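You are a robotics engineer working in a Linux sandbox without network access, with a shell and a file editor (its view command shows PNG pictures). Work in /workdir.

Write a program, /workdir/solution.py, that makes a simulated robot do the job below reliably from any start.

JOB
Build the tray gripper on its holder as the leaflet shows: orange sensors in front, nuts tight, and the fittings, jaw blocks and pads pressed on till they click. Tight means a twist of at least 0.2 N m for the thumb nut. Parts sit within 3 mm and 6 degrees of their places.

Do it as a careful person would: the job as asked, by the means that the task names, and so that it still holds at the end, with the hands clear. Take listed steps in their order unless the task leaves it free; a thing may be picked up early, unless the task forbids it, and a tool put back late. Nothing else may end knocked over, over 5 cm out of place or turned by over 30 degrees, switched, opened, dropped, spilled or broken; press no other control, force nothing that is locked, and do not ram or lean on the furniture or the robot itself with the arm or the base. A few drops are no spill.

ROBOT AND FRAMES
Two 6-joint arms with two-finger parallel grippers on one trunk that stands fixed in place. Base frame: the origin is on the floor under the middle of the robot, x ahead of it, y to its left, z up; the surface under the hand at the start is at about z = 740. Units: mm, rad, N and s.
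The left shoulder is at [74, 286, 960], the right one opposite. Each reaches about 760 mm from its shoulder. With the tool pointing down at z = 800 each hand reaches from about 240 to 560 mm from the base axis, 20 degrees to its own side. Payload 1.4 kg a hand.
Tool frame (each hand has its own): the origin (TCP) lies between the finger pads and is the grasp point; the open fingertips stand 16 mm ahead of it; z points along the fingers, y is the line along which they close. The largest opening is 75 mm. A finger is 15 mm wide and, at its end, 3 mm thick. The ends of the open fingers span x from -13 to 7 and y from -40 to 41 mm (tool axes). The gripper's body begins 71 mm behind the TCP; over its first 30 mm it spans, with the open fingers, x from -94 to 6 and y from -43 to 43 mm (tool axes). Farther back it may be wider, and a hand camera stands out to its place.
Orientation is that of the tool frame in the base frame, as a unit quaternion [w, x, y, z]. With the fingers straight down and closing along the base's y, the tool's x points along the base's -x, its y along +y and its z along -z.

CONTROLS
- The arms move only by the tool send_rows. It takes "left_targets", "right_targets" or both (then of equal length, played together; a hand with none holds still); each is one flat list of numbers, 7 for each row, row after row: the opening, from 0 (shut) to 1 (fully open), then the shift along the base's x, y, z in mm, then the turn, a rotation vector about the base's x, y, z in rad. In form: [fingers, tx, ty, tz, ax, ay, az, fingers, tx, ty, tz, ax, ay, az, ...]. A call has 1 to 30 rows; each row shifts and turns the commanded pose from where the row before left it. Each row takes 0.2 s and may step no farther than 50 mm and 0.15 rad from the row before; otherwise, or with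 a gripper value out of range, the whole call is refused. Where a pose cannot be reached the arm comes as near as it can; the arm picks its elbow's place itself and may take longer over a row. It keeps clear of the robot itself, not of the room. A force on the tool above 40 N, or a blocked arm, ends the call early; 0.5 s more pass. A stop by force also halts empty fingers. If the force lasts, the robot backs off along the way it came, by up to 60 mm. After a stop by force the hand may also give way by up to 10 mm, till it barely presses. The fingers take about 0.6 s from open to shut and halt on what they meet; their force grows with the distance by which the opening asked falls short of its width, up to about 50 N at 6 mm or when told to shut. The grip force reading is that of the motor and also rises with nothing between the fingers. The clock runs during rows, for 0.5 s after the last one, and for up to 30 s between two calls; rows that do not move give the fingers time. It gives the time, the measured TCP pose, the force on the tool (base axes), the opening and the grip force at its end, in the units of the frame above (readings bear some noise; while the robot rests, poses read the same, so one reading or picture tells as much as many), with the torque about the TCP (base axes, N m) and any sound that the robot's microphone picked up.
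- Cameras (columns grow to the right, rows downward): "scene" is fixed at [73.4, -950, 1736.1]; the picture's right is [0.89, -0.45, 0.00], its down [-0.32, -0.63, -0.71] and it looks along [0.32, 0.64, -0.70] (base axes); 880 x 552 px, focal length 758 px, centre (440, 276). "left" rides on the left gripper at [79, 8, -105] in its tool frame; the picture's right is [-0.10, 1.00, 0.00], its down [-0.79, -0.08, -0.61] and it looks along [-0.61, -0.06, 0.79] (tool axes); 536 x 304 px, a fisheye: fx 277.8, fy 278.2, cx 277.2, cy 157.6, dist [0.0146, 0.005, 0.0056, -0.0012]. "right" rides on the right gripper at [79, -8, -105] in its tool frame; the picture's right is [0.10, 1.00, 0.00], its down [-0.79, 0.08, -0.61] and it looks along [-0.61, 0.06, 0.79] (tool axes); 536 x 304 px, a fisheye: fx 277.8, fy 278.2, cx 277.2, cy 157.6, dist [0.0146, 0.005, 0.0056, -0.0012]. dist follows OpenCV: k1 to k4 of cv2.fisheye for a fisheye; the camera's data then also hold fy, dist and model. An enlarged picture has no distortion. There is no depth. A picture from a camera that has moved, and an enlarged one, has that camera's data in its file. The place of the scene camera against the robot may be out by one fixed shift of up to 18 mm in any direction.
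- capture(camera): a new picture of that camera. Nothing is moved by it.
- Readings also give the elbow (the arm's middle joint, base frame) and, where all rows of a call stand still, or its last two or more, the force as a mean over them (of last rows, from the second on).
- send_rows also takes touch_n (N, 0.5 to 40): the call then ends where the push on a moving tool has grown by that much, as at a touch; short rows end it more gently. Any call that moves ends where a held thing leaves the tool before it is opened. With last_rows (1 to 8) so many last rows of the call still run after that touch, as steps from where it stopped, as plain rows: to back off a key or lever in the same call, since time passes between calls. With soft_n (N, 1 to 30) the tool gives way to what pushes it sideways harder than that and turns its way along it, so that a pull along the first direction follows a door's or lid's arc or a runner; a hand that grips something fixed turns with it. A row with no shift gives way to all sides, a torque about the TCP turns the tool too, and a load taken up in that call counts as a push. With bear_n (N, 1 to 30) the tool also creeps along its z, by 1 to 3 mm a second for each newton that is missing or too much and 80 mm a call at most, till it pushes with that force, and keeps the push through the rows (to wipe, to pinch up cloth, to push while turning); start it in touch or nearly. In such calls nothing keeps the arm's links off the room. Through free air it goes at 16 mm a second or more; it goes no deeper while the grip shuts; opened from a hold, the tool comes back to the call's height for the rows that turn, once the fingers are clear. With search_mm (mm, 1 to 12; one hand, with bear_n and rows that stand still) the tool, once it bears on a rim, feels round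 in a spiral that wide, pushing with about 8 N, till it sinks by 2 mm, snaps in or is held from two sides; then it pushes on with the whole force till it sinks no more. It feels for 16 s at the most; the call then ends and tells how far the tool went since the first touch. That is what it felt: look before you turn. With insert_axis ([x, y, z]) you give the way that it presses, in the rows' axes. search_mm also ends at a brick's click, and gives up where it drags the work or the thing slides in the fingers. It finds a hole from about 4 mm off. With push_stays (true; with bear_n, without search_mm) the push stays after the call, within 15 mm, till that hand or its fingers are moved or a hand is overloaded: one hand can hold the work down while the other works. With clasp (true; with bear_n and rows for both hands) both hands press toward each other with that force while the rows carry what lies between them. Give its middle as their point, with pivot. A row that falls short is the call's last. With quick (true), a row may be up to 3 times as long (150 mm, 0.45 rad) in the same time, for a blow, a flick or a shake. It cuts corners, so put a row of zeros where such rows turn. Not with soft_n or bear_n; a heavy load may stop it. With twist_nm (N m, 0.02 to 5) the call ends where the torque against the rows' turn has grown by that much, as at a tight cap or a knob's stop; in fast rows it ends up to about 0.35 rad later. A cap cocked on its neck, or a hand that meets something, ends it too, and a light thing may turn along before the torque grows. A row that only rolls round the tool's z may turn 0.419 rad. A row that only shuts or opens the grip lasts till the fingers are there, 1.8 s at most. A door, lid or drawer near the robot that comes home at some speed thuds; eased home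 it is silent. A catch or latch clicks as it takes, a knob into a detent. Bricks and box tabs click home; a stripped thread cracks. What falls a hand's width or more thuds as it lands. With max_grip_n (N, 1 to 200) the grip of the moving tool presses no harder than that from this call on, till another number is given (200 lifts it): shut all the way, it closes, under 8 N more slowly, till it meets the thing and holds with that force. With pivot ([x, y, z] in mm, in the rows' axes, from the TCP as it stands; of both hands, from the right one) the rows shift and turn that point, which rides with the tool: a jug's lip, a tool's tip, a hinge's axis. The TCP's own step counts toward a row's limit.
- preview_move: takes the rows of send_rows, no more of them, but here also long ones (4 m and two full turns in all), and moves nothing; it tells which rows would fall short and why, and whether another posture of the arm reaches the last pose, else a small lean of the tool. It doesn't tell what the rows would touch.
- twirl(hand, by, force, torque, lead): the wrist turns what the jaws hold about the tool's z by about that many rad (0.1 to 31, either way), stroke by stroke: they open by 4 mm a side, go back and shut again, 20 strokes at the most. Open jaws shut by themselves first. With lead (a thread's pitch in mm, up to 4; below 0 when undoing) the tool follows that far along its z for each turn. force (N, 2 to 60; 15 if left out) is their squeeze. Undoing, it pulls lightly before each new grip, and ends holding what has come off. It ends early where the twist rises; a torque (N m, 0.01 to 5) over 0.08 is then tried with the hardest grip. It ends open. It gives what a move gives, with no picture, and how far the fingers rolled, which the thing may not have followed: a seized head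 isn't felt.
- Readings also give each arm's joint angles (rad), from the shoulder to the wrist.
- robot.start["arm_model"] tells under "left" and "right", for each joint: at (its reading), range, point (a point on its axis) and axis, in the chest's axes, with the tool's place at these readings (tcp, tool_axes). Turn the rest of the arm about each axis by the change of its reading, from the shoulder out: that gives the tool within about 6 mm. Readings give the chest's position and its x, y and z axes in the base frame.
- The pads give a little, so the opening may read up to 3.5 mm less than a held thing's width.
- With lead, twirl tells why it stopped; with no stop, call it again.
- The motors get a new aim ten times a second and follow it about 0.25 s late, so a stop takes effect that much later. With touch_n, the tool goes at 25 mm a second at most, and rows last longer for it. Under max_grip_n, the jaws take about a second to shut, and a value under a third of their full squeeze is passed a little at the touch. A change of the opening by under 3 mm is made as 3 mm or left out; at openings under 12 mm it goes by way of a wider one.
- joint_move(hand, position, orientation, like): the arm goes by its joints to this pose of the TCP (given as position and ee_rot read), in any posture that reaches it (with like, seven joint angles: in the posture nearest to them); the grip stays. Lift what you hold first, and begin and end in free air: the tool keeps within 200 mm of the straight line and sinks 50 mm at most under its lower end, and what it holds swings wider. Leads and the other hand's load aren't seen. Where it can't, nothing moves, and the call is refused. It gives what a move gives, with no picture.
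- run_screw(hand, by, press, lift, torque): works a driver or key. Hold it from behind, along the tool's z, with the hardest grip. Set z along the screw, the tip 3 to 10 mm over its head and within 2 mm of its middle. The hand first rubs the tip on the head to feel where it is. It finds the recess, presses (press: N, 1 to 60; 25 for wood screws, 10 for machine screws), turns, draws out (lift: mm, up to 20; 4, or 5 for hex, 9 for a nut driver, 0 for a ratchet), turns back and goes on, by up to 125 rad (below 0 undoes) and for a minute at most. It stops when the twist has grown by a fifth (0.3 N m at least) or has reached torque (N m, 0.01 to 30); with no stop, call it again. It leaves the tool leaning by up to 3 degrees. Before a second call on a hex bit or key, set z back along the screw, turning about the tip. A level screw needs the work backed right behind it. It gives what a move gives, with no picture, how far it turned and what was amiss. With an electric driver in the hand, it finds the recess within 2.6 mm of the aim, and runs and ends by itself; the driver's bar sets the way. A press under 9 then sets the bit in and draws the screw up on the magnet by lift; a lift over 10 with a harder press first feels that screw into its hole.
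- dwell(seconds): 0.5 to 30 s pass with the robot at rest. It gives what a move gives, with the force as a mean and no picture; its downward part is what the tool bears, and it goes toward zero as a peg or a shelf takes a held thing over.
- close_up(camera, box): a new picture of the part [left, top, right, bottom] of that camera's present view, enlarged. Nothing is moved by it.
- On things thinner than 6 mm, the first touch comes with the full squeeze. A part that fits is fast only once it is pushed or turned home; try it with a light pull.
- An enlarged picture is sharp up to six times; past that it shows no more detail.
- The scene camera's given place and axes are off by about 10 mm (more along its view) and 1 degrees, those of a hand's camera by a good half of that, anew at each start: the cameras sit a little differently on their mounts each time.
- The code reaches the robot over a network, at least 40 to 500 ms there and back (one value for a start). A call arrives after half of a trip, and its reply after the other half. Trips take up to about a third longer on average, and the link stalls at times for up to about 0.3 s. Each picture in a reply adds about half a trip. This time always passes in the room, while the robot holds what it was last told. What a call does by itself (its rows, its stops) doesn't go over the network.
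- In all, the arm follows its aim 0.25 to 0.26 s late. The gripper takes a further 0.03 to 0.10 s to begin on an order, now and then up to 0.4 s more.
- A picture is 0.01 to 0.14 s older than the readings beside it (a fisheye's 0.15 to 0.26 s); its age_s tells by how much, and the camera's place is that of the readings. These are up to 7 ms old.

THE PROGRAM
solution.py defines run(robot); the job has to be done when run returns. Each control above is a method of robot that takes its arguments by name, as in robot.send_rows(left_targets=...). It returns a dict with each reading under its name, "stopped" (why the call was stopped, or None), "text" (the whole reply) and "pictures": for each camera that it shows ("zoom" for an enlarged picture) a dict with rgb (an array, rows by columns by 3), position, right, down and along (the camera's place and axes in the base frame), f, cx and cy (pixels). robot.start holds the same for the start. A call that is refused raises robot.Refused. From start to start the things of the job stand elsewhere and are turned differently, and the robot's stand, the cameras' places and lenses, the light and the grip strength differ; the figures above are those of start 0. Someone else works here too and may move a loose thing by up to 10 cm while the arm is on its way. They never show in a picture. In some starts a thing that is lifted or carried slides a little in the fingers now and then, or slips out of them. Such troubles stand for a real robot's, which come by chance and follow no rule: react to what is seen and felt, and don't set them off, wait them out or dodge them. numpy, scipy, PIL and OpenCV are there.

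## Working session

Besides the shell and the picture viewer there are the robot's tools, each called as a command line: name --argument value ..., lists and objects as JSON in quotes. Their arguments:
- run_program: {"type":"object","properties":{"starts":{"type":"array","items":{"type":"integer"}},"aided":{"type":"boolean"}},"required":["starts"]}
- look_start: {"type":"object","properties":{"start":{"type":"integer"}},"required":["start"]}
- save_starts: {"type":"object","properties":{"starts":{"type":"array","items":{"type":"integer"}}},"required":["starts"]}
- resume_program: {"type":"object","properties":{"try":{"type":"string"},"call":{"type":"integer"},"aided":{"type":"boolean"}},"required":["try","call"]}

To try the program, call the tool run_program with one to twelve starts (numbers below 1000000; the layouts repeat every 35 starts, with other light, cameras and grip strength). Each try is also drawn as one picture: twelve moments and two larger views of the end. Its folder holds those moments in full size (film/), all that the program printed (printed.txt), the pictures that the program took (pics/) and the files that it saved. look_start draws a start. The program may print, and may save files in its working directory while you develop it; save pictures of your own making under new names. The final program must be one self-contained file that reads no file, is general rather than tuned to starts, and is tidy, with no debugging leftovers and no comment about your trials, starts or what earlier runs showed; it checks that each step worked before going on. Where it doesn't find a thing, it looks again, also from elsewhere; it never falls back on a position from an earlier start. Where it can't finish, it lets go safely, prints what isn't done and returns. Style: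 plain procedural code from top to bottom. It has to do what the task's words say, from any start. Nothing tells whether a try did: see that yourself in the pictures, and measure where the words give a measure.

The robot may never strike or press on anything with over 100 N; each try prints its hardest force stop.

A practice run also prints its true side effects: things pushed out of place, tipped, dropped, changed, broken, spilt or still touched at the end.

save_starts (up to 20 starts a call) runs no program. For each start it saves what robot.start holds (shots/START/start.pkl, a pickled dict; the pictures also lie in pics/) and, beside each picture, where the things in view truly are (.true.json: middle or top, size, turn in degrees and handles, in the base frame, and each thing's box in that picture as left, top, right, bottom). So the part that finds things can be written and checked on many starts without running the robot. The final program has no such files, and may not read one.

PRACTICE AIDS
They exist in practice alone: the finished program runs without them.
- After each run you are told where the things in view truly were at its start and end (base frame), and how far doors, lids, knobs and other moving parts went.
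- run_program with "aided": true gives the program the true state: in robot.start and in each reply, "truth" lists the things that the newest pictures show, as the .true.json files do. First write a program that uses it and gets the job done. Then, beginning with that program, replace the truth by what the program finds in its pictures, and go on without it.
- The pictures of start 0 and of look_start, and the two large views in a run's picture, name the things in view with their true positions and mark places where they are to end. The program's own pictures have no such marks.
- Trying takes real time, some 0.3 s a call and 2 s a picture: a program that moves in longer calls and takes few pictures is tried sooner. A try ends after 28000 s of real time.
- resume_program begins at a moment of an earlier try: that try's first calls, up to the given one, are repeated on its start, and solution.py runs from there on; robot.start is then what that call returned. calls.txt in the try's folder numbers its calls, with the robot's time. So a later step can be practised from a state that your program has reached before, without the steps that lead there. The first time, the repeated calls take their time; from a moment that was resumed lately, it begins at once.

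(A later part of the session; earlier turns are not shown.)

```bash
cd /workdir; cat src/60_plan.py
```

```text
# ---------------------------------------------------------------------------------- keeping clear

def finger_at(z, column):
    return np.interp(z, FINGER[::-1, 0], FINGER[::-1, column])


def hand_balls(hand):
    """Balls that fill a gripper: x, y, z, radius, and the side to which they move as it opens."""
    balls = [(x, y, -76, 15, 0) for x in (-85, -59, -32, -6) for y in (-33, -11, 11, 33)]
    balls += [(-44, 0, -110, 33, 0), (-44, 0, -140, 33, 0), (89, 8 if hand == "left" else -8, -119, 16, 0)]
    balls += [(x, 0, -119, 10, 0) for x in (0, 22, 44, 66)]
    for z in (14.8, 11.5, 7.5, 2.5, -3, -10, -18, -27, -37, -50):
        r, back = finger_at(z, 2) / 2, finger_at(z, 1)
        for x in np.linspace(back + r, 6 - r, int((6 - back - 2 * r) / (2.5 + 1.5 * r)) + 2):
            balls += [(x, side * r, z, r, side) for side in (-1, 1)]
    return np.array(balls, float)


BALLS = {hand: hand_balls(hand) for hand in HANDS}


def balls_at(hand, T, gap):
    """The centres and radii of a gripper's balls; the farther from the tips, the more room they are given."""
    balls = BALLS[hand]
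    centres = balls[:, :3] + np.multiply.outer(np.multiply.outer(gap, balls[:, 4] / 2), Y)
    return apply(T, centres), balls[:, 3] + .03 * length(balls[:, :3] - 16 * Z).clip(10, 120) - .3


def arm_balls(hand, q):
    joints = skeleton(hand, q)[1]
    elbow, cuff, wrist = (joints[..., i, None, :] for i in (2, 3, 4))
    return np.concatenate([elbow + (cuff - elbow) * np.linspace(0, 1, 6)[:, None], wrist], axis=-2), np.r_[np.full(6, 50.), 46.]


def distance_to(body, points):
    """A lower bound for how far points, in a shape's frame, are from it."""
    best = np.inf
    for planes, (low, high) in zip(body["planes"], body["boxes"]):
        boxed = length(np.maximum(0, np.maximum(low - points, points - high)))
        depth = depth_outside(planes, points)
        best = np.minimum(best, np.where(boxed > 0, np.maximum(depth, boxed), depth))
    return best


def clearance(centres, radii, obstacles, enough):
    """For each set of balls, how far it keeps from the table and the obstacles, up to enough."""
    points, radii = centres.reshape(-1, 3), np.broadcast_to(radii, centres.shape[:-1]).ravel()
    room = np.minimum(points[:, 2] - radii - TABLE, enough)
    x, y, floor, reach = points[:, 0].copy(), points[:, 1].copy(), points[:, 2] - radii - enough, radii + enough
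    for body, T in obstacles:
        corners = apply(T, body["corners"])
        low, high = corners.min(0), corners.max(0)
        near = np.flatnonzero((floor < high[2]) & (np.abs(y - (low[1] + high[1]) / 2) < reach + (high[1] - low[1]) / 2))
        near = near[np.abs(x[near] - (low[0] + high[0]) / 2) < reach[near] + (high[0] - low[0]) / 2]
        if len(near):
            room[near] = np.minimum(room[near], distance_to(body, apply(inverse(T), points[near])) - radii[near])
    return room.reshape(centres.shape[:-1]).min(-1)


def robot_clearance(hand, T, gap, obstacles, enough, load=None):
    """How far an arm with its tool at the frames T keeps from the obstacles; load: points that ride on the tool."""
    sets = [balls_at(hand, T, gap), arm_balls(hand, joints_for(hand, T)[0])]
    sets += [] if load is None else [(apply(T, load), np.zeros(len(load)))]
    return clearance(np.concatenate([s[0] for s in sets], axis=-2), np.concatenate([s[1] for s in sets]), obstacles, enough)


def bias_of(arm, read=None):
    """By how much an arm's joints truly stand off their readings."""
    read = arm["read"] if read is None else read
    return joints_for(arm["name"], locate_hand(arm, read)[0])[0] - joints_for(arm["name"], read, as_read=True)[0]


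def load_points(arm):
    if arm["holds"] is None:
        return None
    body = SHAPES[arm["holds"]["kind"]]
    return apply(relation(arm["holds"], arm)[0], np.vstack([body["corners"][::3], body["edges"][::4, :3]]))


def hazards():
    """Shapes and frames for the columns in which missing parts most likely are."""
    return [(shape(box((-r - 25, -r - 25, -300), (r + 25, r + 25, .3 * r), edges=False)), shift(t["last"]))
            for t in world["things"] if not t["known"] and t["last"] is not None for r in [SHAPES[t["kind"]]["radius"]]]


def shortest_route(costs):
    """The cheapest chain of stops from stop 0 to stop 1, or None."""
    best, before = costs[0].copy(), np.zeros(len(costs), int)
    for _ in range(4):
        through = best[:, None] + costs
        before = np.where(through.min(0) < best - 1e-9, through.argmin(0), before)
        best = np.minimum(best, through.min(0))
    route = [1]
    while route[0]:
        route.insert(0, before[route[0]])
    return route if np.isfinite(best[1]) else None


def stops_near(arm, T):
    """Joint values through which a tool may leave the frame T, or come to it."""
    inward, end = unit((BASE[arm["name"]] - T[:3, 3]) * [1, 1, 0]), joints_for(arm["name"], T)[0]
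    stops = [shift(up * Z + back * inward) @ T for up in (0, 40, 90, 160) for back in (0, 70, 150) if up or back]
    stops += [shift(up * Z) @ T @ shift(-45 * Z) for up in (0, 50)]
    q, margin = joints_for(arm["name"], np.array(stops), bias_of(arm))
    return [*q[margin > 0], *(np.r_[end[0], upper, 1.4, wrist, end[4] / 2, end[5]] for upper, wrist in ((0, 1.1), (.25, .5)))]


def odd_stops(arm, T, is_clear):
    """Stops in any direction that a hemmed-in tool can reach from the frame T, the highest first."""
    end = joints_for(arm["name"], T)[0]
    q = end + world["random"].normal(size=(150, 6)) * [.2, .2, .25, .3, .3, .3]
    q = np.clip(q, LOWEST + bias_of(arm), HIGHEST + bias_of(arm))
    heights = balls_at(arm["name"], skeleton(arm["name"], q)[0], 0.)[0][..., 2].min(1)
    return [stop for stop in q[np.argsort(-heights)[:90]] if is_clear(end, stop, 3)][:8]


def find_path(arm, goal, gap):
    """Joint values that lead an arm's tool to the frame goal and keep clear, or None."""
    hand, load, other = arm["name"], load_points(arm), other_arm(arm)
    obstacles, ends = bodies(but=[arm["holds"]]) + [(hand_shape(other["gap"]), pose(other))], np.array([pose(arm), goal])
    obstacles += [hazard for hazard in hazards() if robot_clearance(hand, ends, gap, [hazard], 14).min() > 2]
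    tight, low = (robot_clearance(hand, ends, gap, *args, load) - 1 for args in ((obstacles, 14), ([], 60)))

    def effort(a, b):
        tips = skeleton(hand, a)[0][..., :3, 3] - skeleton(hand, b)[0][..., :3, 3]
        return np.maximum(length(tips) / 300, np.abs(a - b).max(-1) * .9) + .15

    def is_clear(a, b, ample):
        """The room that is asked for grows from what there is at the ends; with ample room, so does the height,
        and a load stays over the table."""
        T = skeleton(hand, np.linspace(a, b, int(effort(a, b) * 30) + 2))[0]
        away = length(T[:, None, :3, 3] - ends[:, :3, 3])
        if ample > 10 and (robot_clearance(hand, T, gap, [], 60, load) < np.minimum(55, (low + .3 * away).min(1))).any():
            return False
        if ample > 3 and load is not None and within_table(T[:, :3, 3]).min() < min(50, within_table(ends[:, :3, 3]).min() - 5):
            return False
        needed = np.minimum(ample, (tight + .002 * (ample - 3) ** 2 * away).min(1))
        return (robot_clearance(hand, T, gap, obstacles, 14, load) >= needed).all()

    q = np.array([*joints_for(hand, ends)[0], *stops_near(arm, ends[0]), *stops_near(arm, ends[1])])
    for i, ample in enumerate((13, 8, 8, 3)):
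        if i == 2:
            q = np.array([*q, *odd_stops(arm, ends[0], is_clear), *odd_stops(arm, ends[1], is_clear)])
        costs, checked = effort(q[:, None], q), set()
        while route := shortest_route(costs):
            legs = [leg for leg in zip(route, route[1:]) if leg not in checked]
            if not legs:
                return q[route]
            for a, b in legs:
                checked |= {(a, b), (b, a)}
                if not is_clear(q[a], q[b], ample):
                    costs[a, b] = costs[b, a] = np.inf
                    break
    return None


# ---------------------------------------------------------------------------------- choosing grips

BACK_OFF = 42.  # how far the open hand backs off a part along the fingers
SQUARE = np.zeros(2)  # the skew of fingers that come square to a part's faces

# Ever bolder ways to grip: how much of the safety margins is given up, and the skews in degrees.
BOLDNESS = ((0, [(0, 0)]), (1, [(0, 0)]), (.5, [(0, 15), (12, 0)]), (1, [(12, 15)]), (2, [(0, 0)]), (1, [(0, 30), (22, 0), (20, 20)]))


def grips_of(kind):
    """The ways to hold a part: tool frames and pinched spots in the part's frame, the widths and the costs."""
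    if kind in world["grips"]:
        return world["grips"][kind]
    body, facts, found = SHAPES[kind], KINDS[kind], []
    for point, axis, width, halves, cost in facts["pinches"]:
        grid = np.meshgrid(*(np.linspace(-h, h, int(2 * h) + 1) for h in halves))
        pinched = np.stack(grid, axis=-1).reshape(-1, 3) + point
        anchors = [depth * Z for depth in (2, 8, 12.5, 16.5)] + [(x, 0, 15.3 - 1 * (width <= 8)) for x in (-5, 5) if 2 in halves or width <= 8]
        for y in (axis,) if facts["sides"] > 2 else (axis, -axis):
            z = X if axis[2] else -Z
            for R in turn(np.outer(np.arange(1 if axis[2] and facts["sides"] > 2 else 40) * 9 * DEG, y)) @ np.c_[np.cross(y, z), y, z]:
                for anchor in anchors:
                    T = frame(R, point - R @ anchor)
                    u, _, w = apply(inverse(T), pinched).T
                    touching = pinched[(u < 5.6) & (u > finger_at(w, 1) + .4) & (w < 15.6) & (w > -16)]
                    hold = np.sqrt(12 * touching.var(0).sum()) if len(touching) > 2 else 0
                    if hold > 3:
                        lever = length((touching.mean(0) - body["middle"]) * (1 - np.abs(axis)))
                        found.append((T, width, cost + (14 + 4 * facts["mass"] * lever) / hold, touching.mean(0)))
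    frames, widths, costs, spots = (np.array(column) for column in zip(*found))
    centres, _ = balls_at("left", frames, widths + 1.5)
    radii = BALLS["left"][:, 3] + 5 * (BALLS["left"][:, 4] == 0)
    fine = (distance_to(body, centres) - radii).min(1) > 0
    world["grips"][kind] = {"frames": frames[fine], "widths": widths[fine], "costs": costs[fine], "spots": spots[fine]}
    return world["grips"][kind]


def opening_for(width, skew=SQUARE):
    return np.minimum(width + 10. + 70 * length(skew), 75.)


def pinch_frames(kind, T, seated=False, skew=SQUARE):
    """The tool's frames for a part at the frame T, by grip and spin.
    A skew leans the fingers sideways and turns them about the vertical, both about the pinched spot."""
    grips, spun = grips_of(kind), T @ spins_of(kind, seated)
    spots, tools = np.swapaxes(apply(spun, grips["spots"]), 0, 1), spun @ grips["frames"][:, None]
    turns = turn((skew[0] * np.cross(Z, tools[..., :3, 1]) + skew[1] * Z).reshape(-1, 3))
    return shift(spots) @ frame(turns).reshape(tools.shape) @ shift(-spots) @ tools


def spins_of(kind, seated=False):
    """The turns that leave a part the same. A loose dowel is also the same end for end."""
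    sides = ROUND if seated and kind == "nut" else KINDS[kind]["sides"]
    spins = about(Z, np.arange(sides) * 2 * np.pi / sides)
    return np.concatenate([spins, half_turn(kind, X) @ spins]) if kind == "dowel" and not seated else spins


def posture_costs(hand, tools, way_out, bias, slack=0.):
    """What it costs to work with the tool at these frames, apart from obstacles; infinite out of reach."""
    q, margin = joints_for(hand, tools, bias)
    margin, stretch = margin + .04 * slack, np.maximum(.7 - q[..., 2], 0) / .25
    near = margin > 0
    for T in (tools[near] @ shift(-BACK_OFF * Z), shift(way_out) @ tools[near]):
        margin[near] = np.minimum(margin[near], joints_for(hand, T, bias)[1] + .02 + .04 * slack)
    view = np.arcsin(tools[..., 2, :3] @ unit(np.array([79., 0., -105.])))
    costs = ((view - 46 * DEG) / (30 * DEG)) ** 2 + 2 * tools[..., 2, 1] ** 2 + stretch ** 2 + .1 / (np.maximum(margin, 0) + .03)
    return np.where(margin > .025, costs, np.inf)


def tool_costs(hand, tools, gaps, way_out, obstacles, slack=0.):
    """What it costs to take or leave a part with the tool at these frames; infinite where the arm cannot.
    A slack of 1 gives up the safety margins."""
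    cost = posture_costs(hand, tools, way_out, bias_of(world[hand]), slack)
    gaps = np.broadcast_to(gaps, cost.shape)
    for before, after, needed in ((0 * Z, 0 * Z, 1.), (0 * Z, -BACK_OFF * Z, 4.), (way_out, 0 * Z, 2.), (0 * Z, -.4 * BACK_OFF * Z, 1.5)):
        near = np.isfinite(cost)
        if near.any():
            room = robot_clearance(hand, shift(before) @ tools[near] @ shift(after), gaps[near], obstacles, 8) - needed + 1.3 * slack
            cost[near] += np.where(room > 0, .5 / (np.abs(room) + .3), np.inf)
    return cost


def station_costs(thing, T, way_out, seated=False, slack=0., skew=SQUARE):
    """The cost of taking or leaving a part at the frame T, by arm, grip and spin of the part.
    Skewed fingers both have to meet the part, which they turn as they shut."""
    tools, obstacles = pinch_frames(thing["kind"], T, seated, skew), bodies(but=[] if skew.any() else [thing])
    widths = np.broadcast_to(grips_of(thing["kind"])["widths"][:, None], tools.shape[:2])
    costs = np.array([tool_costs(hand, tools, opening_for(widths, skew), way_out, obstacles, slack) for hand in HANDS])
    near = np.isfinite(costs).any(0)
    if skew.any() and near.any():
        centres, radii = balls_at("left", inverse(T) @ tools[near] @ shift(-2 * Z), widths[near] - 1)
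        met = distance_to(SHAPES[thing["kind"]], centres) < radii
        costs[:, near] += np.where(np.all([met[:, BALLS["left"][:, 4] == side].any(1) for side in (-1, 1)], axis=0), 0, np.inf)
    return costs


def way_out_of(thing):
    """The shift that frees a part from where it is."""
    if thing["on"] is None:
        return 30 * Z
    return pose(thing)[:3, 2] * (KINDS[thing["kind"]]["travel"] + 12)


def seat_of(step):
    return pose(step["on"]) @ step["seat"]


def way_to(step, beyond=12.):
    """The shift from a seat to where a part is clear of it by that much."""
    return seat_of(step)[:3, 2] * (KINDS[step["kind"]]["travel"] + beyond)


def free_spots(thing):
    """Open places on the table, spread over its near part."""
    grid = np.stack(np.meshgrid(np.arange(290, 561, 18.), np.arange(-468, 469, 18.), [TABLE + 5]), axis=-1).reshape(-1, 3)
    room = np.min([distance_to(body, apply(inverse(T), grid)) for body, T in bodies(but=[thing])], axis=0)
    room = np.minimum(np.minimum(room, within_table(grid) - 25) - SHAPES[thing["kind"]]["radius"], 70)
    cells = (grid[:, 0] > 420) * 100 + np.round(grid[:, 1] / 150)
    best = [np.flatnonzero(cells == c)[room[cells == c].argmax()] for c in np.unique(cells)]
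    return [grid[i, :2] for i in best if room[i] > 14]


def layovers(thing):
    """Frames in which a part may be set down on its way, with rough costs by arm and grip."""
    kind, grips, spots = thing["kind"], grips_of(thing["kind"]), free_spots(thing)
    frames, costs = [], []
    for rest, price in LAYOVERS[kind]:
        upright_round = KINDS[kind]["sides"] > 2 and abs(rest[2, 2]) > .9
        places = np.array([resting(kind, about(Z, yaw * DEG) @ rest, *spot) for spot in spots
                           for yaw in range(0, 1 if upright_round else 360, 20)])
        tools = spins_of(kind)[:None if KINDS[kind]["sides"] > 2 else 1] @ grips["frames"][:, None]
        gaps = np.broadcast_to(opening_for(grips["widths"])[:, None], tools.shape[:2])
        room = clearance(*balls_at("left", places[0] @ tools, gaps), [], 8) - 1
        cost = np.full((len(places), 2) + room.shape, np.inf, np.float32)
        for i, hand in enumerate(HANDS):
            postures = posture_costs(hand, places[:, None] @ tools[room > 0], 30 * Z, bias_of(world[hand]))
            cost[:, i][:, room > 0] = postures + .5 / (room[room > 0] + .3) + price / 2
        frames.append(places)
        costs.append(cost.min(-1))
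    return np.concatenate(frames), np.concatenate(costs), np.repeat([p for _, p in LAYOVERS[kind]], [len(f) for f in frames])


def plan(thing, seat, at_seat, shunned, slack, skew):
    """The next leg of a part's way to its seat: cost, arm, grip, where it goes and whether that is the seat."""
    kind, grips, leg = thing["kind"], grips_of(thing["kind"]), 5.
    start = station_costs(thing, pose(thing), way_out_of(thing), False, slack, skew)
    taking = start.min(-1) + grips["costs"] + shunned
    if not np.isfinite(taking.min() + at_seat.min()):
        return None
    onward, stop = at_seat.min(-1), np.full(taking.shape, -1)
    exact = {}
    if (taking + onward).min() > taking.min() + onward.min() + leg + 2:
        frames, rough, prices = layovers(thing)
        middles = apply(frames, SHAPES[kind]["middle"])
        for tries in range(31):
            rough[~np.isin(np.arange(len(frames)), list(exact))] += np.inf if tries == 30 else 0
            onward, stop, routes = at_seat.min(-1), np.full(taking.shape, -1), []
            for _ in range(3):
                leaving = (rough + (onward + grips["costs"])).reshape(len(frames), -1)
                routes.append((stop, leaving.argmin(1)))
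                through = rough + (leaving.min(1) + leg)[:, None, None]
                stop = np.where(through.min(0) < onward, through.argmin(0), stop)
                onward = np.minimum(onward, through.min(0))
            unsure, i = [], stop.flat[(taking + onward).argmin()]
            for earlier, choices in routes[::-1]:
                if i >= 0:
                    unsure += [i] * (i not in exact)
                    i = earlier.flat[choices[i]]
            for i in unsure:
                rough[(length(middles - middles[i]) < 40) & ~np.isin(np.arange(len(frames)), list(exact))] += .15
                exact[i] = station_costs(thing, frames[i], 30 * Z)
                rough[i] = exact[i].min(-1) + prices[i] / 2
            if not unsure:
                break
    h, g = np.unravel_index((taking + onward).argmin(), taking.shape)
    if not np.isfinite(taking[h, g] + onward[h, g]):
        return None
    i, tool = stop[h, g], pinch_frames(kind, pose(thing), False, skew)[g, start[h, g].argmin()]
    spin = inverse(pose(thing)) @ tool @ inverse(grips["frames"][g])
    target = seat @ spins_of(kind, True)[at_seat[h, g].argmin()] if i < 0 else frames[i] @ spins_of(kind)[exact[i][h, g].argmin()]
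    return {"cost": taking[h, g] + onward[h, g], "arm": world[HANDS[h]], "spin": spin, "grip": grips["frames"][g],
            "width": grips["widths"][g], "slack": slack, "skew": skew, "target": target, "final": i < 0}


def candidates(kind):
    """The parts that may be taken for a step; one that has strayed comes first."""
    parts = [t for t in things(kind) if not t["done"]]
    return [t for t in parts if t["last"] is not None][:1] or parts


def next_leg(step, shunned):
    """The part that is best taken for a step and its next leg, by bolder grips where there is no safe one. None if there is none."""
    parts = candidates(step["kind"])
    for slack, sizes in BOLDNESS if parts else ():
        at_seat = station_costs(parts[0], seat_of(step), way_to(step), True, slack)
        skews = np.unique([(a * lean, b * yaw) for lean, yaw in sizes for a in (-1, 1) for b in (-1, 1)], axis=0) * DEG
        legs = [(t, leg) for t in parts for skew in skews if t["on"] is None or not skew.any()
                if (leg := plan(t, seat_of(step), at_seat, shunned, slack, skew))]
        if legs:
            return min(legs, key=lambda pair: pair[1]["cost"])
    return None


def fingertip_frames(point):
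    """Tool frames, in many attitudes, whose lowest fingertip corner is at a point."""
    R = np.array([about(Z, yaw * DEG) @ about(Y, (180 - tilt) * DEG) @ about(X, side * DEG)
                  for yaw in range(0, 360, 15) for tilt in range(-54, 73, 9) for side in (-25, 0, 25)])
    return shift(point) @ R @ shift(-16 * Z + np.outer(5 * np.sign(R[:, 2, 0].round(3)), X))


def pushes(thing):
    """Ways to push a part across the table without sliding along it: the point on its outline,
    the direction, and the part's frames after each 5 mm."""
    body, corners = SHAPES[thing["kind"]], corners_of(thing)
    outline = np.insert(ConvexHull(corners[:, :2]).equations, 2, 0, axis=1)
    for way in about(Z, np.arange(16) * np.pi / 8)[:, :3, 0]:
        across = (corners - middle(thing)) @ np.cross(Z, way)
        for aside in (0, .75 * across.min(), .75 * across.max())[:1 + 2 * (body["radius"] > 30)]:
            origin, facing = middle(thing) + aside * np.cross(Z, way), outline[outline[:, :3] @ way < -1e-3]
            entries = -(facing[:, :3] @ origin + facing[:, 3]) / (facing[:, :3] @ way)
            point, inward, frames = origin + entries.max() * way, -facing[entries.argmax(), :3], [pose(thing)]
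            for far in range(0, 90, 5):
                lever = (point + far * way - apply(frames[-1], body["middle"])) * [1, 1, 0]
                rate = np.cross(lever, way)[2] / (.3 * body["radius"] ** 2 + lever @ lever)
                if unit(way - rate * np.cross(Z, lever)) @ inward < .8 and (aside or body["radius"] > 30):
                    break
                frames.append(shift(point + (far + 5) * way) @ about(Z, 5 * rate) @ shift(-point - far * way) @ frames[-1])
                inward = turn(5 * rate * Z) @ inward
            yield point, way, frames


def plan_nudge(thing, slack):
    """How the shut fingertips best push a part to where it is easier to grip:
    arm, tool frame, shift, and where the part's middle will be. None if they cannot."""
    kind, heights, options = thing["kind"], corners_of(thing)[:, 2], []
    obstacles, firm, body = bodies(but=[thing]), bodies(but=loose_things()), SHAPES[thing["kind"]]
    for point, way, frames in pushes(thing):
        tools = fingertip_frames(np.r_[point[:2] - 9 * way[:2], heights.min() + max(2, .3 * np.ptp(heights))])
        costs = np.array([tool_costs(hand, tools, 0., 15 * Z, bodies(), slack) for hand in HANDS])
        for far in (far for far in (15, 30, 45, 65, 90) if far < 5 * len(frames)):
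            there, ends = frames[far // 5], shift((far + 7) * way) @ tools
            ahead = obstacles + [(body, shift(7 * way) @ there)]
            costs = np.maximum(costs, [tool_costs(hand, ends, 0., 15 * Z, ahead, slack) for hand in HANDS])
            if not np.isfinite(costs.min()) or room_for(kind, there, firm) < min(room_for(kind, frames[0], firm), 0) - 2:
                break
            place = apply(there, body["middle"])
            grip = (station_costs(thing, there, 30 * Z, slack=1).min(-1) + grips_of(kind)["costs"]).min()
            reach = min(length((place - BASE[hand])[:2]) for hand in HANDS)
            hand, i = np.unravel_index(costs.argmin(), costs.shape)
            if within_table(place) > 60:
                options.append((min(grip, 30) + reach / 30 + costs.min() / 3 + 3 * world["random"].random(),
                                world[HANDS[hand]], tools[i], (far + 7) * way, place))
    return min(options, key=lambda option: option[0])[1:] if options else None
```

```bash
cd /workdir; cat src/70_motion.py
```

```text
# ---------------------------------------------------------------------------------- moving

def tool_reading(reply, hand):
    w, x, y, z = reply[hand + "_ee_rot"]
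    return frame(Rotation.from_quat([x, y, z, w]).as_matrix(), reply[hand + "_position"])


def listen(reply):
    world["clicks"] += any(sound in str(reply.get("heard", "")) for sound in ("snap", "click"))


def note(reply):
    """Takes over the readings of a reply."""
    for hand in HANDS:
        arm = world[hand]
        arm.update(read=tool_reading(reply, hand), gap=reply[hand + "_finger_gap"], force=np.array(reply[hand + "_force"]))
        if arm["holds"] and arm["gap"] < max(arm["width"] - 5, 1):
            forget(arm["holds"])
            arm["holds"] = None
    listen(reply)


def send(arm, frames=(), rest=1, shut=(), start=None, **options):
    """Sends the tool through frames, given as it would read them, with the fingers shut in those rows.
    Its aim is taken to be at start, or else where it is. Gives the last reply."""
    hand, before = arm["name"], arm["read"]
    frames = np.array([before if start is None else start, *frames])
    steps = [np.r_[b[:3, 3] - a[:3, 3], turn_vector(b[:3, :3] @ a[:3, :3].T)] for a, b in zip(frames, frames[1:])]
    rows = []
    for i, step in enumerate(steps + [np.zeros(6)] * rest):
        parts = int(max(length(step[:3]) / 49, length(step[3:]) / .148) / (3 if options.get("quick") else 1)) + 1
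        rows += [[arm["opening"] * (i not in shut), *map(float, step / parts)]] * parts
    for i in range(0, len(rows), 30):
        reply = world["robot"].send_rows(**{hand + "_targets": sum(rows[i:i + 30], [])}, **options)
        note(reply)
        if reply["stopped"]:
            break
    free = len(frames) > 1 and start is None and not reply["stopped"]
    q = joints_for(hand, frames if free else np.array([before, arm["read"]]), as_read=True)[0]
    for change in np.diff(q, axis=0):
        arm["lag"] = np.clip(arm["lag"] + change / .0016, -1, 1)
    shake(arm, np.abs(q[-1] - q[0]).max(), .02)
    return reply


def set_jaws(arm, gap):
    arm["opening"] = float(gap) / 75
    return send(arm)


def glide(arm, goal, pace=14., **options):
    """Moves the tool straight to a frame, by that many mm a row."""
    start, end = arm["read"], reading_for(arm, goal)
    count = int(max(length(end[:3, 3] - start[:3, 3]) / pace, angle_between(start, end) / .08)) + 1
    return send(arm, between(start, end, count), **options)


def miss(arm, goal, point=16 * Z):
    """How far a point of the tool is from where it would be with the tool at goal, and the angle between the two."""
    T = pose(arm)
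    return length(apply(T, point) - apply(goal, point)), angle_between(T, goal)


def creep(arm, goal, within, point=16 * Z):
    """Glides to a frame, and corrects once more if the joints' friction leaves the tool off it."""
    for _ in range(2):
        distance, angle = miss(arm, goal, point)
        if distance < within and angle < within * DEG:
            break
        share = 1 - .25 * (distance < 2)
        if glide(arm, pose(arm) @ twist(share * untwist(inverse(pose(arm)) @ goal)))["stopped"]:
            break


def push(arm, way, force, pace=3.):
    """Moves the tool by up to way, until it meets that force. Tells whether it did."""
    start, count = arm["read"], int(length(way) / pace) + 1
    if send(arm, shift(np.outer(np.arange(1, count + 1) / count, way)) @ start, 0, touch_n=force)["stopped"]:
        return True
    beyond = start[:3, 3] + way - arm["read"][:3, 3]
    if length(beyond) > 2.5:
        send(arm, shift(np.outer([-.5, -1], beyond)) @ arm["read"], 0)
    return False


def lean(arm, force, point, ahead=0., wiggle=0.):
    """Goes a few mm ahead, presses with a point of the tool, wiggles sideways by so many mm, and eases off again.
    Each joint's aim is set off by just what it gives under that force, so nothing is twisted or pushed aside."""
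    hand, as_read = arm["name"], arm["read"] @ inverse(pose(arm))
    force = as_read[:3, :3] @ force
    there = shift(ahead * unit(force)) @ arm["read"]
    q = joints_for(hand, there, as_read=True)[0]
    _, points, axes = skeleton(hand, q, as_read=True)
    give = np.cross(axes, apply(as_read, point) - points) @ force / STIFFNESS
    give = np.clip(q + give, np.minimum(q, LOWEST), np.maximum(q, HIGHEST)) - q
    count = int(max(length(force) / 6 + 1, np.abs(give).sum() / .1)) + 1
    aims = [*between(arm["read"], there, 2)] if ahead else []
    aims += [*skeleton(hand, q + np.outer(np.arange(1, count + 1) / count, give), as_read=True)[0]]
    if wiggle:
        circle = turn(np.outer(np.arange(9) * 2 * np.pi / 5, unit(force))) @ unit(np.cross(force, X))
        aims += [*(shift(wiggle * np.r_[.5, .7, .8, .9, 1, 1, 1, 1, 0][:, None] * circle) @ aims[-1])]
    if not send(arm, aims, start=arm["read"])["stopped"]:
        send(arm, between(aims[-1], arm["read"], count), 0, start=aims[-1])


def follow(arm, path):
    """Goes along true joint values, more slowly round their corners and with a load."""
    hand, q, pace = arm["name"], [path[0]], 22 if arm["holds"] else 44
    for a, b in zip(path, path[1:]):
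        T = skeleton(hand, np.linspace(a, b, 41))[0]
        turns = angle_between(T[1:], T[:-1])
        way = np.r_[0, np.cumsum(np.maximum(length(np.diff(T[:, :3, 3], axis=0)) / pace, turns / .13))]
        spent = np.r_[0, np.cumsum(np.diff(way) / np.minimum(.4 + .6 * np.minimum(way[1:], way[-1] - way[:-1]), 1))]
        q += list(np.linspace(a, b, 41)[0] + np.outer(
            np.interp(np.linspace(0, spent[-1], int(spent[-1]) + 2)[1:], spent, np.linspace(0, 1, 41)), b - a))
    biases = np.linspace(bias_of(arm), bias_of(arm, reading_for(arm, skeleton(hand, path[-1])[0])), len(q))
    return not send(arm, skeleton(hand, np.array(q) - biases, as_read=True)[0][1:], rest=2)["stopped"]


def travel(arm, goal, gap=None):
    """Takes the tool to a frame on a free way, with the other arm parked. Opens empty fingers to gap on the way."""
    other = other_arm(arm)
    if not other["parked"] and goal is not None:
        travel(other, None)
    arm["parked"] = goal is None
    goal = skeleton(arm["name"], PARKED[arm["name"]])[0] if goal is None else goal
    load = arm["holds"]
    if gap is not None and gap < arm["gap"] - 20:
        set_jaws(arm, gap)
    elif gap is not None:
        arm["opening"] = float(gap) / 75
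    for _ in range(2):
        path = find_path(arm, goal, max(arm["gap"], gap or 0))
        if path is None or arm["holds"] is not load:
            return False
        if follow(arm, path) and miss(arm, goal)[0] < 6:
            return arm["holds"] is load
    return False


# ---------------------------------------------------------------------------------- looking

def snap(arm, pixels=None, least=45):
    """A picture of an arm's camera: the whole view, or a close-up that takes in these pixels of it."""
    robot, hand = world["robot"], arm["name"]
    world["pictures"] += 1
    if pixels is None:
        reply = robot.capture(camera=hand)
    else:
        size = arm["lens"]["size"]
        low, high = np.clip(pixels.min(0), 0, size), np.clip(pixels.max(0), 0, size)
        half = int(np.clip((high - low).max() / 2 + 8, least, size[1] / 2))
        centre = np.clip((low + high) / 2, half, size - half).astype(int)
        reply = robot.close_up(camera=hand, box=np.r_[centre - half, centre + half].tolist())
    listen(reply)
    return read_picture(arm, reply["pictures"][hand if pixels is None else "zoom"])


def look_at(arm, points, but=(), least=70):
    """A close-up of points in the base frame, with the bearings that it gives taken in."""
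    pic = snap(arm, project(arm["lens"], apply(inverse(pose(arm["camera"])), points)), least)
    observe_fingers(pic)
    take_bearings(pic, but)
    return pic


def corners_of(thing):
    return apply(pose(thing), SHAPES[thing["kind"]]["corners"])


def missing():
    """The kinds of which some thing's place is not known, those that are easily told first. A fixture comes with its parts."""
    kinds = [kind for kind in KINDS if any(t["kind"] == kind and not t["known"] for t in world["things"])]
    return [kind for kind in kinds if not any(part == kind for fixture in kinds for part, _ in KIT.get(fixture, ()))]


def sight(arm, T, points, obstacles=None):
    """How well, from 0 to 1, an arm's camera sees points with the tool at the frames T. With obstacles, for one frame."""
    camera = T @ arm["camera"]["base"]
    seen = apply(inverse(camera), points)
    pixels = project(arm["lens"], seen)
    well = inside(arm["lens"], pixels, 25) * (pixels[..., 1] < arm["lens"]["centre"][1] + 20) * np.clip(1.7 - length(seen) / 300, 0, 1)
    return well if obstacles is None else well * ~hidden(camera[:3, 3], points, obstacles + [(hand_shape(75), T)])


def go_and_see(points, been, but=()):
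    """Takes the camera that can do it best to a new place from which these points show. Gives its arm, or None."""
    views, obstacles = [], bodies(but)
    for arm in (world[hand] for hand in HANDS if not world[hand]["holds"]):
        q = world["random"].uniform((-1.4, -.4, .6, 0, -.8, -1.6), (1.4, 1.3, 2.4, 1.4, .8, 1.6), (6000, 6))
        tools = skeleton(arm["name"], q)[0]
        eyes = tools @ arm["camera"]["base"]
        fine = (tools[:, 2, 3] > TABLE + 90) & (tools[:, 0, 3] > 240) & (eyes[:, 2, 2] < -.5)
        tools = tools[fine & np.all([length(eyes[:, :3, 3] - eye) > 110 for eye in been + [0 * Z]], axis=0)]
        tools = tools[np.argsort(-sight(arm, tools, points).mean(1) + .1 * length(tools[:, :3, 3] - points.mean(0)) / 300)[:60]]
        tools = tools[robot_clearance(arm["name"], tools, 75., bodies() + hazards(), 30) > 25][:14]
        views += [(sight(arm, T, points, obstacles).mean() + .05 * (not arm["parked"]), arm, T) for T in tools]
    for _, arm, T in sorted(views, key=lambda view: -view[0])[:3]:
        if travel(arm, T, 75):
            been.append(pose(arm["camera"])[:3, 3])
            return arm
    return None


def lookout_points():
    """The points of TABLE_GRID, lifted out of the fixtures."""
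    covered = np.any([distance_to(body, apply(inverse(T), TABLE_GRID)) < 2 for body, T in bodies()], axis=0)
    return TABLE_GRID + 24 * covered[:, None] * Z


def inspect(arm, pic):
    """Recognises the fixtures in a whole view, and loose parts in close-ups of the spots that are left."""
    observe_fingers(pic)
    if take_bearings(pic):
        forget_the_gone(pic)
    free = recognise(pic, [kind for kind in missing() if kind in FIXTURES])
    note_table(pic)
    eye = pose(arm["camera"])[:3, 3]
    world["unseen"] *= 1 - .8 * sight(arm, pose(arm), lookout_points(), bodies())
    for pixels, _ in blobs(pic, (free > 1) & (pic["colours"][0][..., GREEN] == 0))[:14]:
        distance = length(table_points(pic, pixels).mean(0) - eye)
        if not missing() or distance > 480 or (free[tuple(pixels.astype(int).T[::-1])] > 0).mean() < .4:
            continue
        close = snap(arm, pixels, int(np.clip(18000 / distance, 45, 70)))
        take_bearings(close)
        recognise(close, missing())
        free = open_pixels(pic)


def inspect_for(arm, pic, thing):
    """Takes close-ups of the places in a whole view at which a fallen part may lie."""
    body, tried = SHAPES[thing["kind"]], []
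    for fit in fallen_fits(pic, thing["kind"], []):
        place = apply(fit["T"], body["middle"])
        if len(tried) < 4 and all(length(place - other) > 30 for other in tried):
            tried.append(place)
            if find_fallen(look_at(arm, apply(fit["T"], body["corners"]), least=55), thing, [fit["T"]]):
                return


def viewpoints():
    """Tool frames, high over the table, from which the cameras see all of it."""
    rows = ((270, 990, 0), (400, 975, 12), (500, 955, 28))
    order = ((0, 170), (0, 420), (1, 420), (1, 170), (2, 170), (2, 420))
    return [(world[hand], shift((rows[i][0], side * y, rows[i][1])) @ about(Y, (180 - rows[i][2]) * DEG))
            for hand, side in (("right", -1), ("left", 1)) for i, y in order]


def survey():
    """Looks over the whole table for all things."""
    for arm, T in viewpoints():
        if missing() and travel(arm, T, 75):
            inspect(arm, snap(arm))
    seek(FIXTURES, 20)
    seek(KINDS, 4)


def seek(kinds, views):
    """Looks where missing things are most likely to be, from ever new places and ever less strictly, until all of these kinds are found."""
    been = []
    for _ in range(views):
        lost = [t for t in world["things"] if t["kind"] in kinds and t["kind"] in missing() and not t["known"]]
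        if not lost:
            return
        points = lookout_points()
        odds = sum(.05 if t["last"] is None else .004 + np.exp(-.5 * (length((points - t["last"])[:, :2]) / 75) ** 2) for t in lost)
        odds = odds * world["unseen"] * (within_table(points) > -1)
        if arm := go_and_see(world["random"].choice(points, 120, p=odds / odds.sum()), been):
            pic = snap(arm)
            inspect(arm, pic)
            for thing in lost:
                if not thing["known"] and thing["kind"] not in FIXTURES:
                    inspect_for(arm, pic, thing)
        world["lenience"] = min(world["lenience"] + .015, .1)
```

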